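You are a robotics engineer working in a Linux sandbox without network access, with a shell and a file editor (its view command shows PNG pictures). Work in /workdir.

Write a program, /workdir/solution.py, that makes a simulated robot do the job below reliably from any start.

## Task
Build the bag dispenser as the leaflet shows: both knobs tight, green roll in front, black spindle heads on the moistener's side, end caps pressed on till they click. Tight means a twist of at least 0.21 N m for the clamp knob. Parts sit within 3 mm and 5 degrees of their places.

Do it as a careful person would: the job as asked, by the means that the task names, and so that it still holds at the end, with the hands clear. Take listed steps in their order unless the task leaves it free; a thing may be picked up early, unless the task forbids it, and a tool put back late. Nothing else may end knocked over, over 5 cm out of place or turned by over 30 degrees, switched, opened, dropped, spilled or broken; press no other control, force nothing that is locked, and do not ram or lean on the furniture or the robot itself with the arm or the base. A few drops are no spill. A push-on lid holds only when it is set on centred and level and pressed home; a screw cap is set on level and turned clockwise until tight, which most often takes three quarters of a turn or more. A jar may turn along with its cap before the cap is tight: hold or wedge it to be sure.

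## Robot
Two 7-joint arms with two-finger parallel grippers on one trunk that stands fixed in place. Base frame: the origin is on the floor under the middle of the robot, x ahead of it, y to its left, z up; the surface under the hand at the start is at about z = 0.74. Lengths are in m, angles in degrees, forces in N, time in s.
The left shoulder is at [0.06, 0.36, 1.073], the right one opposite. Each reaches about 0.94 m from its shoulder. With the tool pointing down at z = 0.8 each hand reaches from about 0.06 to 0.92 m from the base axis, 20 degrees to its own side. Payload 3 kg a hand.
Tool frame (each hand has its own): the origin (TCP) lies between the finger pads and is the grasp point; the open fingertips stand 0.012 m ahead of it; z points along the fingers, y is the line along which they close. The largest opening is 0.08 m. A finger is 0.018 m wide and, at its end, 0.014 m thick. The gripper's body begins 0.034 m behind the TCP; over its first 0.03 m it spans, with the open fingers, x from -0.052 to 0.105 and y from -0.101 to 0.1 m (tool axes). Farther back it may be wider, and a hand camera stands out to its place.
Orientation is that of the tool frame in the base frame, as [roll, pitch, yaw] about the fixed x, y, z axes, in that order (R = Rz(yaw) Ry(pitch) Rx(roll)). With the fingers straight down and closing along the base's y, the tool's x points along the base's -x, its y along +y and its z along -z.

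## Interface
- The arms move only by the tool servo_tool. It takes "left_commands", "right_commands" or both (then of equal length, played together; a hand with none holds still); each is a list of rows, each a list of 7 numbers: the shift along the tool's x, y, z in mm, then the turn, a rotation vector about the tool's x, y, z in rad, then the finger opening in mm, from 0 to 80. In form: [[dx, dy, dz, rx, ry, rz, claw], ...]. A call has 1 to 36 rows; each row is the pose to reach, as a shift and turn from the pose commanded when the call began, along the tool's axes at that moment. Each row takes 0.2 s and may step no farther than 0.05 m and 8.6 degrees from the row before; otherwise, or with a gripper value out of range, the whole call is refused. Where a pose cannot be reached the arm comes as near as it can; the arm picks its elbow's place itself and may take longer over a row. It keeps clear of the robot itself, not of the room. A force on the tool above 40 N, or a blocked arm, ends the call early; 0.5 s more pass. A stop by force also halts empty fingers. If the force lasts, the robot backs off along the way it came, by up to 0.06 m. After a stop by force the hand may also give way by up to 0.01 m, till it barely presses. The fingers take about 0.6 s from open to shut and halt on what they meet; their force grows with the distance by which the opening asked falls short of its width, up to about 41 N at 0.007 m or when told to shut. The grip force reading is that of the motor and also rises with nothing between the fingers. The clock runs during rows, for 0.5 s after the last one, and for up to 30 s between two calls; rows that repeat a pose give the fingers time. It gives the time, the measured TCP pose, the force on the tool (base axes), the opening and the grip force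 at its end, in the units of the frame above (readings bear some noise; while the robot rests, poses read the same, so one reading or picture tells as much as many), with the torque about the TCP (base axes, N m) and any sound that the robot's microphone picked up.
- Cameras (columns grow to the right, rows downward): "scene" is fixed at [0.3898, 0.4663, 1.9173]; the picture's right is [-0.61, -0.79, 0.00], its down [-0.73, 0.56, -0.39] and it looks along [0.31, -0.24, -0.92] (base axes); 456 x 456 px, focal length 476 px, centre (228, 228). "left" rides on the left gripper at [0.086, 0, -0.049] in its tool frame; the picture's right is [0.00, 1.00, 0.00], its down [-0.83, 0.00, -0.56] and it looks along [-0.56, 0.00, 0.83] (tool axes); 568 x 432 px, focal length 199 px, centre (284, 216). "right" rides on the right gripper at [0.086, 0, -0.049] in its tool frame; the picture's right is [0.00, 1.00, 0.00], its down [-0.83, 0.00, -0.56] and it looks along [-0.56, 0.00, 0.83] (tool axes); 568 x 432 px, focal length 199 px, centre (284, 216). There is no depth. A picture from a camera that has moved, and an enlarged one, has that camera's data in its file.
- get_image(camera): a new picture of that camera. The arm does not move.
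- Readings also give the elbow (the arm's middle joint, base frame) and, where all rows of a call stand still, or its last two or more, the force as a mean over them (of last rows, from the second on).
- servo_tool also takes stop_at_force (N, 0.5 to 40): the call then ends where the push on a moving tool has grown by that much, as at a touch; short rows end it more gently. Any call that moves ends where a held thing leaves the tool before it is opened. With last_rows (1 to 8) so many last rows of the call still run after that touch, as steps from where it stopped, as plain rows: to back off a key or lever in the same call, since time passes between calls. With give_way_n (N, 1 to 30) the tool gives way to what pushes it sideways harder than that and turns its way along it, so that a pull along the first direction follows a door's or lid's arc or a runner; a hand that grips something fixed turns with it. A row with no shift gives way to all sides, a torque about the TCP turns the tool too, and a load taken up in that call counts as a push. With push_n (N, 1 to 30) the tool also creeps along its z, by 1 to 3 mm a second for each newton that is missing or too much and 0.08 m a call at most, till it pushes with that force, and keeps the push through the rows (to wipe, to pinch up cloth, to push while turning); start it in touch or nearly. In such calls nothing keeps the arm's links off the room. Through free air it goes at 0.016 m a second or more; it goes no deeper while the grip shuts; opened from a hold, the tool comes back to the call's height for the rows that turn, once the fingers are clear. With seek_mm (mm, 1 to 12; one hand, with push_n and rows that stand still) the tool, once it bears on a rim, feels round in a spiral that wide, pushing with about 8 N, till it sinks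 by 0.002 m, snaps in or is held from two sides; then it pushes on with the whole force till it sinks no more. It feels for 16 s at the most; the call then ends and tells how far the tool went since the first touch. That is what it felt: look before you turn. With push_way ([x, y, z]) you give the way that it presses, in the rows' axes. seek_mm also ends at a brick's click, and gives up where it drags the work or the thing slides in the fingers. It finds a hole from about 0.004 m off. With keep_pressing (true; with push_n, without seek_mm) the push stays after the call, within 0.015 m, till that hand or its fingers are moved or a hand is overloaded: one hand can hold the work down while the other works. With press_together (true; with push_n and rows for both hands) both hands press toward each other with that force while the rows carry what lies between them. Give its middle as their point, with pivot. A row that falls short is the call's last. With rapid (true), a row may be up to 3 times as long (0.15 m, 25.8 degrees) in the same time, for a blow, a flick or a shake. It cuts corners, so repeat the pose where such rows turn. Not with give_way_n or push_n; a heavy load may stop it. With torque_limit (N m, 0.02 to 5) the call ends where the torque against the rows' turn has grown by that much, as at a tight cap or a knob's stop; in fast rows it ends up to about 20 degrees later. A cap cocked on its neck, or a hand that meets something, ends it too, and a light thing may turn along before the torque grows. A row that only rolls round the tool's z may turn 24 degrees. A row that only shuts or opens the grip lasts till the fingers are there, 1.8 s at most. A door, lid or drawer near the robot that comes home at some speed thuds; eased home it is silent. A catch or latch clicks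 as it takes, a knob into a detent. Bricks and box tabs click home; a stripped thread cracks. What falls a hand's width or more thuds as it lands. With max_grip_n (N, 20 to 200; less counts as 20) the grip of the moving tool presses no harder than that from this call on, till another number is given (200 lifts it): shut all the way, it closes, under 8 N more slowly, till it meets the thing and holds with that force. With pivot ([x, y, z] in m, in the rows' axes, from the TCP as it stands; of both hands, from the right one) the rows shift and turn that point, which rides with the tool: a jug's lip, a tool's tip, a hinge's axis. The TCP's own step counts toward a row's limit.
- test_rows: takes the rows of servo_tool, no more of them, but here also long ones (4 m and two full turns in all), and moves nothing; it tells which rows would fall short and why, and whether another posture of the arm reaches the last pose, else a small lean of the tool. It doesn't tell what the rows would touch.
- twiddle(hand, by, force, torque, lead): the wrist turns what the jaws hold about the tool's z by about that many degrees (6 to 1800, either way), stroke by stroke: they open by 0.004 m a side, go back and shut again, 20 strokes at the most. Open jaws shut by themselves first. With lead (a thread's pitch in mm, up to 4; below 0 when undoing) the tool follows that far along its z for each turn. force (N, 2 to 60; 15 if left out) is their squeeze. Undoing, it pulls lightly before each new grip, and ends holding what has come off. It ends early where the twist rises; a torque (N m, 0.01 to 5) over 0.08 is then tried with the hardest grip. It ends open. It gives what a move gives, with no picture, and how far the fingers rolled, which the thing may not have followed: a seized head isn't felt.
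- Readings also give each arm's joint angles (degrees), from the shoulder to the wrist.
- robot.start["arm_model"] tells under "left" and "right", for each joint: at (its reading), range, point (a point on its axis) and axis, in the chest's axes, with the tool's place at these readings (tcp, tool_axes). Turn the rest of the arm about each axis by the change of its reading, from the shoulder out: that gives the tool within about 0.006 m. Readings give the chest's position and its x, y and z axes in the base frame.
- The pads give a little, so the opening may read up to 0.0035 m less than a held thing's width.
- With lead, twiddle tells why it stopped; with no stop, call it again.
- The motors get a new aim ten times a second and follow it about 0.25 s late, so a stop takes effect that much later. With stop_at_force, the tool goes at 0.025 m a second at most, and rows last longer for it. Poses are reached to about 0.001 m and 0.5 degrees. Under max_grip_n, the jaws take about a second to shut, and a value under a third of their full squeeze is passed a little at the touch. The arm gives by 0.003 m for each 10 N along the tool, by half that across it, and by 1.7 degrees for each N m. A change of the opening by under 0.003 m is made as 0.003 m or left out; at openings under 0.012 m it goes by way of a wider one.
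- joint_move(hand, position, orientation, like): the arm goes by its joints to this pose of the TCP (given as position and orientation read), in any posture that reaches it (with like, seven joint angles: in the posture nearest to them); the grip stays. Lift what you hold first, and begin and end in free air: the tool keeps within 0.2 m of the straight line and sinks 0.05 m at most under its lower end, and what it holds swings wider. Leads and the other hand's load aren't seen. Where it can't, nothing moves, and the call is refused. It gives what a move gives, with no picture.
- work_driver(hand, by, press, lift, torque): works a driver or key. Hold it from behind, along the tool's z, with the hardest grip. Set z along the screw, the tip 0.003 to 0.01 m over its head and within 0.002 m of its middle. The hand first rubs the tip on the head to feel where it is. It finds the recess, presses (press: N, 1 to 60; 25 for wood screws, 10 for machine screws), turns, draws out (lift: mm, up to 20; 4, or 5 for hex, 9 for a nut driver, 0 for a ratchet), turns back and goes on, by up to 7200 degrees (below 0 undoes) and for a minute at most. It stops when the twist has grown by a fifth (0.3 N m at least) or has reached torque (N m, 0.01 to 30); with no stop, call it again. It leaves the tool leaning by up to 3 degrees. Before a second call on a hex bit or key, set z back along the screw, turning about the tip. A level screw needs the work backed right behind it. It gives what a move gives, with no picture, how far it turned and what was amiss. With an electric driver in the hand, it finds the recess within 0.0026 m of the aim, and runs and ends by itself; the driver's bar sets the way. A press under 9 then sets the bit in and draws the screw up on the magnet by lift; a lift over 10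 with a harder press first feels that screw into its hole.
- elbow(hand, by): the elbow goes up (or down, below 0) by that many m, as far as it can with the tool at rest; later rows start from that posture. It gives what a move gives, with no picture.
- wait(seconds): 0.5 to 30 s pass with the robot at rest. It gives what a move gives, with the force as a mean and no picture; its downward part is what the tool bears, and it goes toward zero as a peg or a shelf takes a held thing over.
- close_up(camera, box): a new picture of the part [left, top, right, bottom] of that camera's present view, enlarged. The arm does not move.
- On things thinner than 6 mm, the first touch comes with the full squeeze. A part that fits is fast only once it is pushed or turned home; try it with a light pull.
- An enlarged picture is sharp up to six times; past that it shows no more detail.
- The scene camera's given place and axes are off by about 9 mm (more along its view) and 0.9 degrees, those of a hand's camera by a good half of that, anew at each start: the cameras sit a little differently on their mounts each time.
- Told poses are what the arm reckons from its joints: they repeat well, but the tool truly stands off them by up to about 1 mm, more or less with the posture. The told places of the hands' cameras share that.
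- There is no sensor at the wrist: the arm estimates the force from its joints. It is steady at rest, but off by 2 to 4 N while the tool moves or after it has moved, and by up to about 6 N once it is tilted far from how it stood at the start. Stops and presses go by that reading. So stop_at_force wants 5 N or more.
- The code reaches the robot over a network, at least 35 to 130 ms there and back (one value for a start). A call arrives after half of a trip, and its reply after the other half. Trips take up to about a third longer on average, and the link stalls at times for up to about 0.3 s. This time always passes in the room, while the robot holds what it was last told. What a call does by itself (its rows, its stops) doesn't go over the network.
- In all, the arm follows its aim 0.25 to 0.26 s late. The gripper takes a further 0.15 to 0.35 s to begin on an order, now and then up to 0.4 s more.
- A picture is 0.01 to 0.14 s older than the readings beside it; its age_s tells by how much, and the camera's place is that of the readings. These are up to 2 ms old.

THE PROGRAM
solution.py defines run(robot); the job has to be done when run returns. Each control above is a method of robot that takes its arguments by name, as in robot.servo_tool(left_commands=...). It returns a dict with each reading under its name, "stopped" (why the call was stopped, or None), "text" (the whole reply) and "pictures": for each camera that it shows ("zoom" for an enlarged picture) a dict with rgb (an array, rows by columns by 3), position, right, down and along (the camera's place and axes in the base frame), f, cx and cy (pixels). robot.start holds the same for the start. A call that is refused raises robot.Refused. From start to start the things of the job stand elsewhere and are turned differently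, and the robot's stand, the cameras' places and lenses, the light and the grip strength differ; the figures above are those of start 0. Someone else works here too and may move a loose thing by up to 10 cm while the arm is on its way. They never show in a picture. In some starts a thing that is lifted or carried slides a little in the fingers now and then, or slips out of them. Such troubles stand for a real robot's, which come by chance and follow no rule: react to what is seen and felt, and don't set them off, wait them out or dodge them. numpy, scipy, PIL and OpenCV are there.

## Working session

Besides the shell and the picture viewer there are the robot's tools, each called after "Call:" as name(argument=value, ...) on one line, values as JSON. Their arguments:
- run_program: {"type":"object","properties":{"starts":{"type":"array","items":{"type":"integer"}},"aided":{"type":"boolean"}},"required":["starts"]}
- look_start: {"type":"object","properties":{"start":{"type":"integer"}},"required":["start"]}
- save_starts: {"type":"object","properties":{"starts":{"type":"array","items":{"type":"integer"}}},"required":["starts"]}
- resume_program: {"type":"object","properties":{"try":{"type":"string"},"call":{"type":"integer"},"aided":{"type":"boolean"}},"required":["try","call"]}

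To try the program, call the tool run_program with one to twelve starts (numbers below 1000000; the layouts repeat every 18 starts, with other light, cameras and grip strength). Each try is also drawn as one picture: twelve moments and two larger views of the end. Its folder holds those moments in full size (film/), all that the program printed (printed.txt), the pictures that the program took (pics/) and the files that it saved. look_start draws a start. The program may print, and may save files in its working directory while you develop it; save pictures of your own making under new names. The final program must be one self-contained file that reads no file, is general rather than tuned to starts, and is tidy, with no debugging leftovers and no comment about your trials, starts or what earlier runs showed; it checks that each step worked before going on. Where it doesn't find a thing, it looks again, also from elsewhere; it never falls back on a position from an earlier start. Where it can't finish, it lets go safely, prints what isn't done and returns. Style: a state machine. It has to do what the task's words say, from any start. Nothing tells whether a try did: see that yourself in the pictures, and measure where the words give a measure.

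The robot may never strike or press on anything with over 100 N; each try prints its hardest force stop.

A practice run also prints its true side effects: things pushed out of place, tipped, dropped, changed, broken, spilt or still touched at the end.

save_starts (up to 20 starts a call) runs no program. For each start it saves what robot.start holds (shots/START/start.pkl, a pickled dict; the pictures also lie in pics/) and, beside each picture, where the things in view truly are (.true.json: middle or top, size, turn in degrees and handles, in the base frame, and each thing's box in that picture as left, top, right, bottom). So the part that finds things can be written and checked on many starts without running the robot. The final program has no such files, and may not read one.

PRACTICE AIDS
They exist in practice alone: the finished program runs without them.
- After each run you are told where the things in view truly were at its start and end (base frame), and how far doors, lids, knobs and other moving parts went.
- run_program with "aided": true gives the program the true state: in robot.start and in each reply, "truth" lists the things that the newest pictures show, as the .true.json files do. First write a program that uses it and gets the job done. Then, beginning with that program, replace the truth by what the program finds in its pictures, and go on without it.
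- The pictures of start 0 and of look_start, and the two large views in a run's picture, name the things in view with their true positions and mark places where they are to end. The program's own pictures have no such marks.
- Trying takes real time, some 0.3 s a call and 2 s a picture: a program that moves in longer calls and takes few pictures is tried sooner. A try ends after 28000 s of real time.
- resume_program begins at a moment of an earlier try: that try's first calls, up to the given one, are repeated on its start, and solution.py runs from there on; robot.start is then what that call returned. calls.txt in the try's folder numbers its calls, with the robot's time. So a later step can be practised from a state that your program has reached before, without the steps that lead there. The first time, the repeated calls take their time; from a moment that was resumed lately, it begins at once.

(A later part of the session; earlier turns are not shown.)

```bash
cd /workdir && ls && wc -l src/*.py dev/*.py && cat build.py
```

```text
build.py
cs.py
dev
devlib.py
exp1.py
exp2.py
exp3.py
exp4.py
exp5.py
g1.py
g2.py
g3.py
geomfit.py
mont.py
off.py
old
pics
pl.py
runs
shots
show.py
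solution.py
src
start0
t1.py
t2.py
t3.py
tmp
   94 src/a_core.py
  296 src/b_shape.py
  317 src/c_vision.py
  136 src/d_arm.py
  111 src/e_world.py
  176 src/f_handling.py
  175 src/g_base.py
   64 dev/hooks.py
    5 dev/m_base.py
    3 dev/m_survey.py
    2 dev/m_tour.py
 1379 total
import sys,glob
s=''.join(open(f).read() for f in sorted(glob.glob('/workdir/src/*.py')))
if len(sys.argv)==1: s=''.join(l for l in s.splitlines(True) if not l.rstrip().endswith('# DEV'))
else:
    s+=open('/workdir/dev/hooks.py').read()
    if len(sys.argv)>2: s+='\n'+'\n'.join(sys.argv[2:])+'\n'
    s+=open(f'/workdir/dev/m_{sys.argv[1]}.py').read()
compile(s,'solution.py','exec');open('/workdir/solution.py','w').write(s);print(len(s.splitlines()),'lines')
```

```bash
cd /workdir && cat src/a_core.py src/b_shape.py
```

```text
"""Builds the bag dispenser of the leaflet with two arms.

The parts are found by colour, measured by fitting edge models to the hand cameras' pictures,
and put together by a state machine in which every step is checked before the next one begins.
Lengths are in metres and angles in degrees; the part drawings are in millimetres.
"""
import collections
import functools
import heapq
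import itertools
import math

import cv2
import numpy as np
from scipy.spatial.transform import Rotation

MM = 0.001
TABLE = 0.74
HANDS = ("left", "right")
X, Y, Z = np.eye(3)
CLOUD_STEP = 0.006
FAR = 0.02


# ---------------------------------------------------------------- geometry

def rot(axis, degrees):
    return Rotation.from_rotvec(np.asarray(axis, float) * np.radians(degrees)).as_matrix()


def frame(position=(0, 0, 0), axes=np.eye(3)):
    pose = np.eye(4)
    pose[:3, :3], pose[:3, 3] = axes, position
    return pose


def inv(pose):
    return frame(-pose[:3, :3].T @ pose[:3, 3], pose[:3, :3].T)


def apply(pose, points):
    return np.asarray(points, float) @ pose[:3, :3].T + pose[:3, 3]


def shifted(pose, shift):
    return frame(pose[:3, 3] + shift, pose[:3, :3])


def twist(values):
    return frame(values[:3], Rotation.from_rotvec(values[3:]).as_matrix())


def untwist(pose):
    return np.r_[pose[:3, 3], Rotation.from_matrix(pose[:3, :3]).as_rotvec()]


def gap(a, b):
    """Distance and angle between two poses."""
    change = untwist(inv(a) @ b)
    return np.linalg.norm(change[:3]), np.degrees(np.linalg.norm(change[3:]))


def unit(vector):
    return vector / (np.linalg.norm(vector, axis=-1, keepdims=True) + 1e-12)


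def wrap(degrees, period=360.0):
    return (degrees + period / 2) % period - period / 2


def heading(vector):
    return np.degrees(np.arctan2(vector[1], vector[0]))


def flat(x, y, yaw, z=TABLE):
    return frame((x, y, z), rot(Z, yaw))


def drawn(x, y, z, yaw=0.0):
    """A pose given in the millimetres of a drawing."""
    return flat(x * MM, y * MM, yaw, z * MM)


def circle(axis, count):
    """Unit vectors all round an axis."""
    first = unit(np.cross(axis, Z if abs(axis[2]) < 0.9 else X))
    angle = np.linspace(0, 2 * np.pi, count, endpoint=False)[:, None]
    return np.cos(angle) * first + np.sin(angle) * np.cross(axis, first)


def shares(length, step):
    """Evenly spread fractions of a length, without its ends, as a column."""
    count = int(length / step + 0.6)
    return (np.arange(count)[:, None] + 1) / (count + 1)


# ---------------------------------------------------------------- solids and shapes

class Box:
    def __init__(self, low, high, colour):
        self.low, self.high = np.minimum(low, high) * MM, np.maximum(low, high) * MM
        self.colour = colour

    def distance(self, points):
        beyond = np.maximum(self.low - points, points - self.high)
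        return np.linalg.norm(beyond.clip(0), axis=1) + beyond.max(1).clip(None, 0)

    def cuts(self, points, rays, margin):
        near, far = (self.low - margin - points) / rays, (self.high + margin - points) / rays
        return np.minimum(near, far).max(1).clip(0) < np.maximum(near, far).min(1).clip(None, 1)

    def cloud(self):
        """Points along the twelve edges."""
        steps = [np.linspace(a, b, int((b - a) / CLOUD_STEP) + 2) for a, b in zip(self.low, self.high)]
        grid = np.stack(np.meshgrid(*steps), axis=-1).reshape(-1, 3)
        return grid[(np.isclose(grid, self.low) | np.isclose(grid, self.high)).sum(1) > 1]


class Rod:
    def __init__(self, start, end, radius, colour, bore=0.0):
        self.start, along = np.array(start) * MM, (np.array(end) - start) * MM
        self.axis, self.length = unit(along), np.linalg.norm(along)
        self.radius, self.bore, self.colour = radius * MM, bore * MM, colour

    def _split(self, vectors):
        height = vectors @ self.axis
        return height, vectors - height[:, None] * self.axis

    def distance(self, points):
        height, radial = self._split(points - self.start)
        away = np.linalg.norm(radial, axis=1)
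        sideways = np.maximum(away - self.radius, self.bore - away) if self.bore else away - self.radius
        beyond = np.c_[sideways, np.maximum(-height, height - self.length)]
        return np.linalg.norm(beyond.clip(0), axis=1) + beyond.max(1).clip(None, 0)

    def cuts(self, points, rays, margin):
        (height, radial), (climb, way) = self._split(points - self.start), self._split(rays)
        speed = (way ** 2).sum(1) + 1e-15
        middle = -(radial * way).sum(1) / speed
        half = np.sqrt((middle ** 2 - ((radial ** 2).sum(1) - (self.radius + margin) ** 2) / speed).clip(0))
        near, far = (-margin - height) / (climb + 1e-12), (self.length + margin - height) / (climb + 1e-12)
        enter = np.maximum(middle - half, np.minimum(near, far)).clip(0)
        return enter < np.minimum(middle + half, np.maximum(near, far)).clip(None, 1)

    def cloud(self):
        heights = np.linspace(0, self.length, int(self.length / CLOUD_STEP / 2) + 2)
        spokes = self.radius * circle(self.axis, max(8, int(2 * np.pi * self.radius / CLOUD_STEP)))
        return (self.start + heights[:, None, None] * self.axis + spokes).reshape(-1, 3)

    def flanks(self, eye, step):
        """The two lines along which the rod's side turns away from an eye."""
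        toward = self._split((eye - self.start)[None])[1][0]
        ratio = min(self.radius / np.linalg.norm(toward), 1.0)
        middles = self.start + shares(self.length / MM, step) * self.length * self.axis
        for sign in (1, -1):
            normal = ratio * unit(toward) + sign * np.sqrt(1 - ratio ** 2) * np.cross(self.axis, unit(toward))
            yield np.stack(np.broadcast_arrays(middles + self.radius * normal, self.axis, normal), axis=1)


class Shape:
    """A thing as edges to look for in a picture and as coloured solids that take up room."""

    def __init__(self, step=2.0):
        self.step = step
        self.edges = np.zeros((0, 4, 3))
        self.solids, self.rounds = [], []

    def _add(self, points, tangents, face_a, face_b):
        rows = np.stack(np.broadcast_arrays(points * MM, tangents, face_a, face_b), axis=1)
        self.edges = np.concatenate([self.edges, rows])

    def line(self, a, b, face_a, face_b):
        self._add(a + shares(np.linalg.norm(b - a), self.step) * (b - a), unit(b - a), face_a, face_b)

    def rim(self, centre, axis, radius, side=1):
        """A circular edge of a face that looks along axis; side is -1 for a hole."""
        radial = circle(axis, max(16, int(3 * np.pi * radius / self.step)))
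        self._add(np.array(centre) + radius * radial, np.cross(axis, radial), axis, side * radial)

    def outline(self, corners, axis, low, high):
        """The edges of a counter-clockwise outline that is drawn out along a coordinate axis."""
        normal, first, second = np.roll(np.eye(3), -axis, axis=0)
        corners = np.array([u * first + v * second for u, v in corners])
        sides = unit(np.cross(np.roll(corners, -1, axis=0) - corners, normal))
        for k, corner in enumerate(corners):
            after = corners[(k + 1) % len(corners)]
            self.line(corner + low * normal, after + low * normal, -normal, sides[k])
            self.line(corner + high * normal, after + high * normal, normal, sides[k])
            self.line(corner + low * normal, corner + high * normal, sides[k - 1], sides[k])

    def fill(self, low, high, colour=None):
        self.solids.append(Box(low, high, colour))

    def box(self, low, high, colour=None):
        self.outline([low[:2], (high[0], low[1]), high[:2], (low[0], high[1])], 2, low[2], high[2])
        self.fill(low, high, colour)

    def rod(self, start, end, radius, colour=None, rims=(0, 0), bore=0.0):
        """A cylinder; rims tells by how much each end's edge is rounded off, or None to leave it out."""
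        rod = Rod(start, end, radius, colour, bore)
        for centre, axis, rounding in ((start, -rod.axis, rims[0]), (end, rod.axis, rims[1])):
            if rounding is not None:
                self.rim(centre - rounding * axis, axis, radius - rounding)
        self.solids.append(rod)
        self.rounds.append(rod)

    def cloud(self):
        return np.vstack([solid.cloud() for solid in self.solids])

    def bounds(self):
        return Box(self.cloud.min(0) / MM, self.cloud.max(0) / MM, None)

    def radius(self):
        return np.linalg.norm(self.bounds.high - self.bounds.low) / 2

    def colours(self):
        return sorted({solid.colour for solid in self.solids if solid.colour})

    def distance(self, points, colour=None):
        return np.min([solid.distance(points) for solid in self.solids if colour in (None, solid.colour)], axis=0)

    def seen_from(self, eye):
        """Points, tangents and outward normals (zero on creases) of the edges that face an eye."""
        points, tangents, face_a, face_b = self.edges.transpose(1, 0, 2)
        front_a, front_b = ((face * (eye - points)).sum(1) > 0 for face in (face_a, face_b))
        outward = (face_a + face_b) * (front_a != front_b)[:, None]
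        found = [np.stack([points, tangents, outward], axis=1)[front_a | front_b]]
        found += [flank for rod in self.rounds for flank in rod.flanks(eye, self.step)]
        return np.concatenate(found).transpose(1, 0, 2)

    def hides(self, points, eye, margin):
        """Which points are hidden from an eye by the solids, grown by a margin."""
        rays = eye - points
        rays[np.abs(rays) < 1e-9] = 1e-9
        hidden = self.bounds.cuts(points, rays, abs(margin))
        if hidden.any():
            hidden[hidden] = np.any([solid.cuts(points[hidden], rays[hidden], margin) for solid in self.solids], axis=0)
        return hidden


def clearance(shape, pose, other, other_pose):
    """The distance between two shapes, up to FAR; below zero where they overlap."""
    least = FAR
    for a, b, change in ((shape, other, inv(other_pose) @ pose), (other, shape, inv(pose) @ other_pose)):
        points = apply(change, a.cloud)
        points = points[((points > b.bounds.low - FAR) & (points < b.bounds.high + FAR)).all(1)]
        if len(points):
            least = min(least, b.distance(points).min())
    return least


# ---------------------------------------------------------------- drawings

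BASE_TOP, FOOT_TOP, WALL_TOP = 8.0, 5.0, 85.0
STUD, WALL, RING = 115.0, 62.5, (116.0, -61.5)
HOLE, NOTCH, NOTCH_FLOOR, LAP = (36.0, 48.0), 72.0, 65.0, 10.0
SLOT, SLOT_FLOOR = 28.0, 8.0


def draw_base():
    shape = Shape(3)
    shape.outline([(-141.2, -87.2), (141.2, -87.2), (141.2, 87.2), (-141.2, 87.2)], 2, 0, BASE_TOP - 0.2)
    shape.fill((-141, -87, 0), (141, 87, BASE_TOP - 0.2), "grey")
    shape.step = 1.5
    for side in (1, -1):
        shape.rod((side * STUD, 0, BASE_TOP), (side * STUD, 0, 28), 4, rims=(None, 0.4))
        for y in (24, -24):
            shape.rod((side * 83, y, BASE_TOP), (side * 83, y, 14), 3, rims=(None, None))
    shape.rod((*RING, BASE_TOP), (*RING, 14), 24.5, "black", bore=20.6)
    shape.rim((*RING, 14), Z, 20.6, -1)
    return shape


def draw_cheek():
    shape = Shape(2)
    inner, outer = NOTCH - 3.1, NOTCH + 3.1
    half = [(83, 0), (83, WALL_TOP), (outer, WALL_TOP), (outer, NOTCH_FLOOR), (inner, NOTCH_FLOOR), (inner, WALL_TOP)]
    shape.outline(half + [(-y, z) for y, z in half[::-1]], 0, -2.5, 2.5)
    shape.fill((-2.5, -83, 0), (2.5, 83, NOTCH_FLOOR), "green")
    shape.fill((-2.5, -inner, 0), (2.5, inner, WALL_TOP), "green")
    shape.box((-13.5, -34, 0), (70.5, 34, FOOT_TOP), "green")
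    for side in (1, -1):
        shape.fill((-2.5, side * outer, 0), (2.5, side * 83, WALL_TOP), "green")
        shape.rim((20.5, side * 24, FOOT_TOP), Z, 3.4, -1)
        for y in (HOLE[0], -HOLE[0]):
            shape.rim((side * 2.5, y, HOLE[1]), side * X, 6.7, -1)
    shape.rim((STUD - WALL, 0, FOOT_TOP), Z, 4.45, -1)
    return shape


def draw_knob():
    shape = Shape(1.5)
    shape.rod((0, 0, 17.8), (0, 0, 31), 14.7, "black", rims=(0, 0.4))
    shape.rod((0, 0, 0), (0, 0, 17.8), 8.9, "black", rims=(0, None))
    return shape


def draw_spindle():
    shape = Shape(2)
    shape.rod((-20, 0, 0), (0, 0, 0), 11.7, "black")
    shape.rod((0, 0, 0), (140, 0, 0), 6, "grey", rims=(0, None))
    shape.rim((145.8, 0, 0), X, 2.5)
    shape.fill((140, -2, -2), (145.5, 2, 2))
    return shape


def draw_roll(colour):
    shape = Shape(2.5)
    shape.rod((-56, 0, 0), (56, 0, 0), 25.8, colour, rims=(0.3, 0.3))
    for side in (1, -1):
        shape.rim((side * 56, 0, 0), side * X, 9.3, -1)
    return shape


def draw_cap():
    shape = Shape(1.2)
    shape.rod((-10, 0, 0), (10, 0, 0), 11.2, "orange", rims=(0.2, 0.2))
    shape.rim((10, 0, 0), X, 7.2, -1)
    return shape


def draw_plate(top, thickness, colour):
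    """A plate with two laps in its lower edge; top is the right half of its upper edge, from the end inward."""
    shape = Shape(2)
    inner, outer, height = WALL - 3.1, WALL + 3.1, top[0][1]
    half = [(inner, 0), (inner, LAP), (outer, LAP), (outer, 0), (78, 0)] + top
    shape.outline([(z, -x) for x, z in half] + [(z, x) for x, z in half[::-1]], 1, -thickness / 2, thickness / 2)
    shape.fill((-78, -thickness / 2, LAP), (78, thickness / 2, height), colour)
    for low, high in ((-78, -outer), (-inner, inner), (outer, 78)):
        shape.fill((low, -thickness / 2, 0), (high, thickness / 2, height), colour)
    return shape


def draw_tongue():
    shape = draw_plate([(78, 32), (38.7, 32), (35, 46), (25, 46), (21.3, 32)], 4.6, None)
    for side in (1, -1):
        shape.fill((side * 25, -2.3, 0), (side * 35, 2.3, 46))
    return shape


def draw_moistener():
    shape = Shape(1.5)
    shape.rod((0, 0, 0), (0, 0, 27.5), 20, "blue", rims=(0.7, 0.7))
    shape.rod((0, 0, 27.5), (0, 0, 32.5), 15, "yellow", rims=(None, 0.4))
    return shape


def draw_rest():
    shape = Shape(3)
    shape.box((-55, -52, 0), (55, 52, 7), "wood")
    for x in (-55, 45):
        for low, high in ((-52, -37), (-23, 23), (37, 52)):
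            shape.box((x, low, 7), (x + 10, high, 28), "wood")
    return shape


def draw_block(with_notice):
    shape = Shape(3)
    shape.box((-87.5, -50, 0), (87.5, 50, 20), "wood")
    if with_notice:
        shape.box((-78, SLOT - 2.5, 20), (78, SLOT + 2.5, 83), "grey")
    return shape


def draw_leaflet():
    shape = Shape(8)
    shape.box((0, -210, 0), (4, 210, 310))
    shape.fill((0, -210, 0), (4, 210, 30), "grey")
    return shape


@functools.cache
def draw_hand(opening, with_camera):
    """The gripper in the tool's frame, at a finger opening in whole millimetres."""
    shape = Shape()
    for side in (1, -1):
        for inner, outer, width, back, front in ((0, 15, 9, -8, 12), (4, 19, 10, -15, -8), (6, 27, 10.5, -40, -15)):
            shape.fill((-width, side * (opening / 2 + inner), back), (width, side * (opening / 2 + outer), front))
    shape.fill((-17, -101, -50), (17, 101, -34))
    shape.fill((-23, -101, -110), (23, 101, -50))
    if with_camera:
        shape.fill((-52, -15, -82), (-23, 15, -45))
        shape.fill((23, -10, -105), (80, 10, -72))
        shape.fill((74, -22, -85), (106, 22, -46))
        shape.rod((0, 0, -110), (0, 0, -230), 48)
    return shape
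```

```bash
cd /workdir && cat src/c_vision.py
```

```text
# ---------------------------------------------------------------- things

class Kind:
    def __init__(self, name, shape, *rests):
        """Each rest is a way to lie: axes, height over the table, and the turns about the vertical to be tried."""
        self.name, self.shape = name, shape
        self.rests = [(frame((0, 0, lift * MM - (shape.cloud @ axes[2]).min()), axes), yaws) for axes, lift, yaws in rests]


LEVEL = np.eye(3)
ALL_ROUND, HALF_ROUND, NO_TURN = range(0, 360, 6), range(0, 180, 10), (0,)
BASE = Kind("base", draw_base(), (LEVEL, 0, ALL_ROUND))
CHEEK = Kind("cheek", draw_cheek(), (LEVEL, 0, ALL_ROUND))
KNOB = Kind("knob", draw_knob(), (LEVEL, 0, NO_TURN))
SPINDLE = Kind("spindle", draw_spindle(), (LEVEL, 14.3, ALL_ROUND))
RED_ROLL = Kind("red roll", draw_roll("red"), (LEVEL, 0, HALF_ROUND))
GREEN_ROLL = Kind("green roll", draw_roll("green"), (LEVEL, 0, HALF_ROUND))
CAP = Kind("end cap", draw_cap(), (LEVEL, 0, HALF_ROUND))
TONGUE = Kind("tongue bar", draw_tongue())
NOTICE = Kind("notice plate", draw_plate([(78, 75)], 5, "grey"))
MOISTENER = Kind("moistener", draw_moistener(), (LEVEL, 0, NO_TURN))
REST = Kind("spindle rest", draw_rest(), (LEVEL, 0, HALF_ROUND))
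BLOCK = Kind("plate block", draw_block(False))
FULL_BLOCK = Kind("plate block", draw_block(True), (LEVEL, 0, ALL_ROUND))
LEAFLET = Kind("leaflet", draw_leaflet(), (rot(Y, 30), 0, range(-30, 31, 3)))


class Part:
    def __init__(self, kind, pose):
        self.kind, self.shape, self.pose = kind, kind.shape, pose
        self.holder = None
        self.riders = []
        self.support = 0.0

    @property
    def middle(self):
        return apply(self.pose, (self.shape.bounds.low + self.shape.bounds.high) / 2)

    def move_to(self, pose):
        """Takes along the parts that sit on this one."""
        for rider in self.riders:
            rider.pose = pose @ inv(self.pose) @ rider.pose
        self.pose = pose

    def hides(self, points, eye):
        back = inv(self.pose)
        return self.shape.hides(apply(back, points), apply(back, eye), -0.75 * MM)

    def overlaps(self, other):
        return clearance(self.shape, self.pose, other.shape, other.pose) < -2 * MM


# ---------------------------------------------------------------- pictures

OPPONENT = np.array([[0.577, 0.577, 0.577], [1.06, -1.06, 0], [0.61, 0.61, -1.22]], np.float32)
CELL = 0.004
AREA = ((0.46, -0.56), (1.12, 0.76))


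class View:
    """One picture of a hand camera, with the pose of the tool that took it."""

    def __init__(self, arm, picture):
        self.arm, self.tool, self.hand = arm, arm.pose, draw_hand(round(arm.opening / MM), False)
        self.focal, self.centre = picture["f"], np.array([picture["cx"], picture["cy"]]) - 0.5
        self.rgb = np.asarray(picture["rgb"])

    @property
    def camera(self):
        return self.tool @ self.arm.mount

    def shades(self):
        return cv2.GaussianBlur(self.rgb.astype(np.float32) @ OPPONENT.T, (0, 0), 0.7)

    @property
    def tones(self):
        return np.log(cv2.GaussianBlur(self.rgb.astype(np.float32), (0, 0), 0.5) + 3)

    def masks(self):
        """Where each colour shows, judged against the table's own tone."""
        tones = self.tones - self.arm.table_tone
        red, yellow, light = tones[..., 0] - tones[..., 1], tones[..., 1] - tones[..., 2], tones.mean(2)
        green, blue = (red < -0.3) & (yellow > -0.05), (red < -0.3) & (yellow < -0.33)
        plain = (red + yellow < -0.14) & ~green & ~blue
        return {"green": green, "blue": blue, "grey": plain & (light > -0.3), "black": plain & (light < -0.3),
                "red": (red > 0.3) & (yellow < 0.35 * red + 0.05),
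                "orange": (red > -0.02) & (red < 0.7) & (yellow > 0.5 - 0.5 * light),
                "wood": (red > -0.08) & (red < 0.45) & (yellow > 0.11) & (yellow < 0.5 - 0.5 * light),
                "yellow": (red > -0.25) & (red < 0.1) & (yellow > 0.3) & (light > -0.2),
                "table": (np.abs(red) < 0.1) & (np.abs(yellow) < 0.15)}

    def mask(self, colours):
        return np.any([self.masks[colour] for colour in colours], axis=0).astype(np.float32)

    def past_hand(self):
        """The pixels that look past the hand."""
        height, width = self.rgb.shape[:2]
        pixels = np.stack(np.meshgrid(np.arange(2, width, 4), np.arange(2, height, 4)), axis=-1)
        far = apply(self.arm.mount, np.insert((pixels.reshape(-1, 2) - self.centre) / self.focal, 2, 1, axis=1))
        blocked = self.hand.hides(far, self.arm.mount[:3, 3], 3 * MM).reshape(pixels.shape[:2])
        return cv2.resize(blocked.astype(np.uint8), (width, height), interpolation=cv2.INTER_NEAREST) == 0

    def project(self, points):
        """Pixels of points, the points in the camera's frame, and which of them lie within the picture."""
        local = apply(inv(self.camera), points)
        ahead = local[:, 2] > 0.02
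        local[~ahead, 2] = 1
        pixels = self.focal * local[:, :2] / local[:, 2:] + self.centre
        return pixels, local, ahead & ((pixels > 3) & (pixels < np.array(self.rgb.shape[1::-1]) - 4)).all(1)

    def shows(self, points, things):
        """The same, without the points that the hand or a thing hides."""
        pixels, local, seen = self.project(points)
        seen[seen] = ~self.hand.hides(apply(inv(self.tool), points[seen]), self.arm.mount[:3, 3], 1.5 * MM)
        for thing in things:
            seen[seen] = ~thing.hides(points[seen], self.camera[:3, 3])
        return pixels, local, seen


def sample(image, pixels):
    pixels = pixels.astype(np.float32)
    return cv2.remap(image, pixels[..., 0], pixels[..., 1], cv2.INTER_LINEAR, borderMode=cv2.BORDER_REPLICATE)


def pick(image, pixels):
    columns, rows = np.round(pixels).astype(int).T
    return image[rows, columns]


def table_tone(views):
    points = np.stack(np.meshgrid(np.arange(0.6, 0.9, 0.01), np.arange(-0.4, 0.5, 0.01), [TABLE]), -1).reshape(-1, 3)
    found = []
    for view in views:
        pixels, _, seen = view.shows(points, [])
        found.append(pick(view.tones, pixels[seen]))
    return np.median(np.vstack(found), axis=0)


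# ---------------------------------------------------------------- measuring by edges

ON_TABLE = np.array([0.01, 0.01, 0, 0, 0, 0.15])
IN_HAND = np.array([0.003, 0.0005, 0.003, 0.015, 0.1, 0.015])
ANY_WAY = np.array([0.004, 0.004, 0.004, 0.06, 0.06, 0.06])
MOUNT_PLAY = np.array([0.005, 0.005, 0.005, 0.01, 0.01, 0.01])
ROUGH, FINE = (6, 5, 4, 3, 2, 1.5), (2.5, 2, 1.4, 1, 0.7, 0.5)


def nearest_edges(view, pixels, normals, spread, paint, outline):
    """Offset and strength of the likeliest edge along each normal; an outline should have its paint inside."""
    reach = int(min(40, 2.5 * spread.max())) + 1
    steps = np.arange(-reach - 2, reach + 3)
    along = pixels[:, None] + steps[:, None] * normals[:, None]
    sideways = (normals[:, ::-1] * (-1.5, 1.5))[:, None]
    profile = sum(sample(view.shades, along + k * sideways) for k in (-1, 0, 1)) / 3
    slope = np.linalg.norm(profile[:, 2:] - profile[:, :-2], axis=2)
    before, middle, after = slope[:, :-2], slope[:, 1:-1], slope[:, 2:]
    strength = (middle >= before) * (middle > after) * (middle > 4) * middle ** 2 / (middle ** 2 + 100)
    if paint is not None:
        inside = sample(paint, along)
        strength[outline] *= 0.35 + 0.65 * (inside[:, :-4] - inside[:, 4:]).clip(0)[outline]
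    best = (strength * np.exp(-0.5 * (steps[2:-2] / spread[:, None]) ** 2)).argmax(1)
    a, b, c, strength = (values[np.arange(len(best)), best] for values in (before, middle, after, strength))
    return steps[2:-2][best] + 0.5 * (a - c) / np.minimum(a - 2 * b + c, -1e-6), strength


def edge_readings(view, part, things, spread):
    """A part's visible edge points, the pixels per metre by which they move, and where the picture has them."""
    points, tangents, outward = part.shape.seen_from(apply(inv(part.pose), view.camera[:3, 3]))
    points = apply(part.pose, points)
    pixels, local, seen = view.shows(points, things)
    if seen.sum() < 4:
        return None
    into_camera = view.camera[:3, :3].T @ part.pose[:3, :3]
    local, outward = local[seen], outward[seen] @ into_camera.T
    plane = np.cross(local, tangents[seen] @ into_camera.T)
    plane *= np.where((plane * outward).sum(1) < 0, -1, 1)[:, None] / (np.hypot(*plane[:, :2].T)[:, None] + 1e-12)
    scale = view.focal / local[:, 2]
    spread = np.maximum(spread * MM * scale, 1.0)
    paint = view.mask(part.shape.colours) if part.shape.colours else None
    offsets, strength = nearest_edges(view, pixels[seen], plane[:, :2], spread, paint, outward.any(1))
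    return points[seen], plane * scale[:, None] @ view.camera[:3, :3].T, offsets, strength, spread


def leverage(handle, points, gradients):
    """How the offsets change with a small twist in the frame of handle."""
    gradients = gradients @ handle[:3, :3]
    return np.c_[gradients, np.cross(apply(inv(handle), points), gradients)]


def fit(parts, views, things, spreads=FINE, play=ON_TABLE, arms=()):
    """Moves the parts, and the camera mounts of the arms given, until drawn and pictured edges agree."""
    members = [(k, member) for k, part in enumerate(parts) for member in (part, *part.riders)]
    things = list(dict.fromkeys([member for _, member in members] + list(things)))
    plays = np.concatenate([IN_HAND if part.holder else play for part in parts] + [MOUNT_PLAY] * len(arms))
    moved, owners, hits = np.zeros(len(plays)), np.zeros(0), np.zeros(0)
    for spread in spreads:
        handles = [part.holder.pose if part.holder else frame(part.middle) for part in parts]
        blocks = []
        for view, (number, (k, member)) in itertools.product(views, enumerate(members)):
            readings = edge_readings(view, member, things, spread)
            if readings:
                rows = np.zeros((len(readings[0]), len(parts) + len(arms), 6))
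                rows[:, k] = leverage(handles[k], *readings[:2])
                if view.arm in arms:
                    rows[:, len(parts) + arms.index(view.arm)] = -leverage(view.camera, *readings[:2])
                blocks.append((rows.reshape(len(rows), -1) * plays, *readings[2:], np.full(len(rows), number)))
        if not blocks:
            break
        rows, offsets, strength, widths, owners = map(np.concatenate, zip(*blocks))
        step = np.zeros(len(plays))
        for _ in range(6):
            misses = 2 * (offsets - rows @ step) / widths
            weights = 0.4 * strength / (1 + misses ** 2) ** 2 / np.maximum(widths, 1.4) ** 2
            step = np.linalg.solve((rows.T * weights) @ rows + np.eye(len(step)), rows.T @ (weights * offsets) - moved)
        moved += step
        hits = (np.abs(misses) < 1.6) * np.minimum(strength / 0.3, 1)
        twists = [twist(values) for values in (step * plays).reshape(-1, 6)]
        for part, handle, change in zip(parts, handles, twists):
            part.move_to(handle @ change @ inv(handle) @ part.pose)
        for arm, change in zip(arms, twists[len(parts):]):
            arm.mount = arm.mount @ change
    for number, (_, member) in enumerate(members):
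        own = owners == number
        member.support = hits[own].sum() / (own.sum() + 10) * painted(member, views, things)


def painted(part, views, things):
    """The share of a part's visible body that has its colours."""
    clouds = [solid.cloud() for solid in part.shape.solids if solid.colour]
    if not clouds:
        return 1.0
    points = apply(part.pose, np.vstack([0.7 * cloud + 0.3 * cloud.mean(0) for cloud in clouds]))
    found = []
    for view in views:
        pixels, _, seen = view.shows(points, [thing for thing in things if thing is not part])
        found.extend(pick(view.mask(part.shape.colours), pixels[seen]))
    return np.mean(found) if found else 0.0


# ---------------------------------------------------------------- finding by colour

class Overview:
    """Several views thrown onto level planes over the table, where things are looked for by their colours."""

    def __init__(self, views, edge=None):
        self.views = views
        self.grid = np.stack(np.meshgrid(*(np.arange(a, b, CELL) for a, b in zip(*AREA)), indexing="ij"), axis=-1)
        self.maps = {}
        self.edge = edge or self.front_edge()

    def evidence(self, colour, height):
        """For each cell at a height, the share of the views in which it has a colour."""
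        key = colour, round(height / CELL)
        if key not in self.maps:
            points = np.insert(self.grid.reshape(-1, 2), 2, TABLE + key[1] * CELL, axis=1)
            votes, looks = np.zeros((2, len(points)), np.float32)
            for view in self.views:
                pixels, local, seen = view.project(points)
                weights = pick(view.past_hand, pixels[seen]) * 0.09 / (local[seen] ** 2).sum(1)
                votes[seen] += weights * pick(view.masks[colour], pixels[seen])
                looks[seen] += weights
            self.maps[key] = (votes / (looks + 0.1)).reshape(self.grid.shape[:2])
        return self.maps[key]

    def front_edge(self):
        """The x at which the table begins."""
        middle = np.abs(self.grid[0, :, 1]) < 0.3
        cover = self.evidence("table", 0)[:, middle].mean(1)
        return self.grid[np.argmax(cover > 0.6 * cover.max()), 0, 0]

    def stencils(self, shape, rest):
        """Slices through a shape: each asks for its colour inside, and for none of it just outside."""
        span = int(np.linalg.norm(apply(rest, shape.cloud)[:, :2], axis=1).max() / CELL) + 5
        cells = np.mgrid[-span:span + 1, -span:span + 1].reshape(2, -1).T * CELL
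        for colour in shape.colours:
            heights = np.concatenate([apply(rest, solid.cloud())[:, 2] for solid in shape.solids if solid.colour == colour])
            levels = heights.min() + np.ptp(heights) * np.array([0.04, 0.45, 0.85] if np.ptp(heights) > 0.03 else [0.5])
            for height in levels:
                away = shape.distance(apply(inv(rest), np.insert(cells, 2, height, axis=1)), colour)
                inside, outside = away < 1.5 * MM, (away > 3 * MM) & (away < 12 * MM)
                stencil = (inside / inside.sum() - 0.6 * outside / outside.sum()) / len(levels) / len(shape.colours)
                yield self.evidence(colour, height), stencil.reshape(2 * span + 1, -1).astype(np.float32)

    def peaks(self, shape, rest, yaws, count):
        stencils = list(self.stencils(shape, rest))
        size = len(stencils[0][1])
        best, best_yaw = np.zeros((2, *self.grid.shape[:2]), np.float32)
        for yaw in yaws:
            turn = cv2.getRotationMatrix2D((size // 2, size // 2), yaw, 1)
            score = sum(cv2.filter2D(evidence, -1, cv2.warpAffine(stencil, turn, (size, size)), borderType=cv2.BORDER_CONSTANT)
                        for evidence, stencil in stencils)
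            best_yaw[score > best], best = yaw, np.maximum(best, score)
        best[self.grid[..., 0] < self.edge] = 0
        for _ in range(count):
            cell = np.unravel_index(best.argmax(), best.shape)
            if best[cell] > 0.1:
                yield flat(*self.grid[cell], best_yaw[cell]) @ rest
            best[np.linalg.norm(self.grid - self.grid[cell], axis=2) < 0.025] = 0

    def find(self, kind, count, things):
        """The likeliest parts of a kind that stand clear of the things already known."""
        guesses = []
        for rest, yaws in kind.rests:
            for pose in self.peaks(kind.shape, rest, yaws, count + 2):
                guess = Part(kind, pose)
                fit([guess], self.views, things, ROUGH)
                guesses.append(guess)
        found = []
        for guess in sorted(guesses, key=lambda part: -part.support):
            if guess.support > 0.2 and not any(guess.overlaps(thing) for thing in things + found):
                found.append(guess)
        return found[:count]
```

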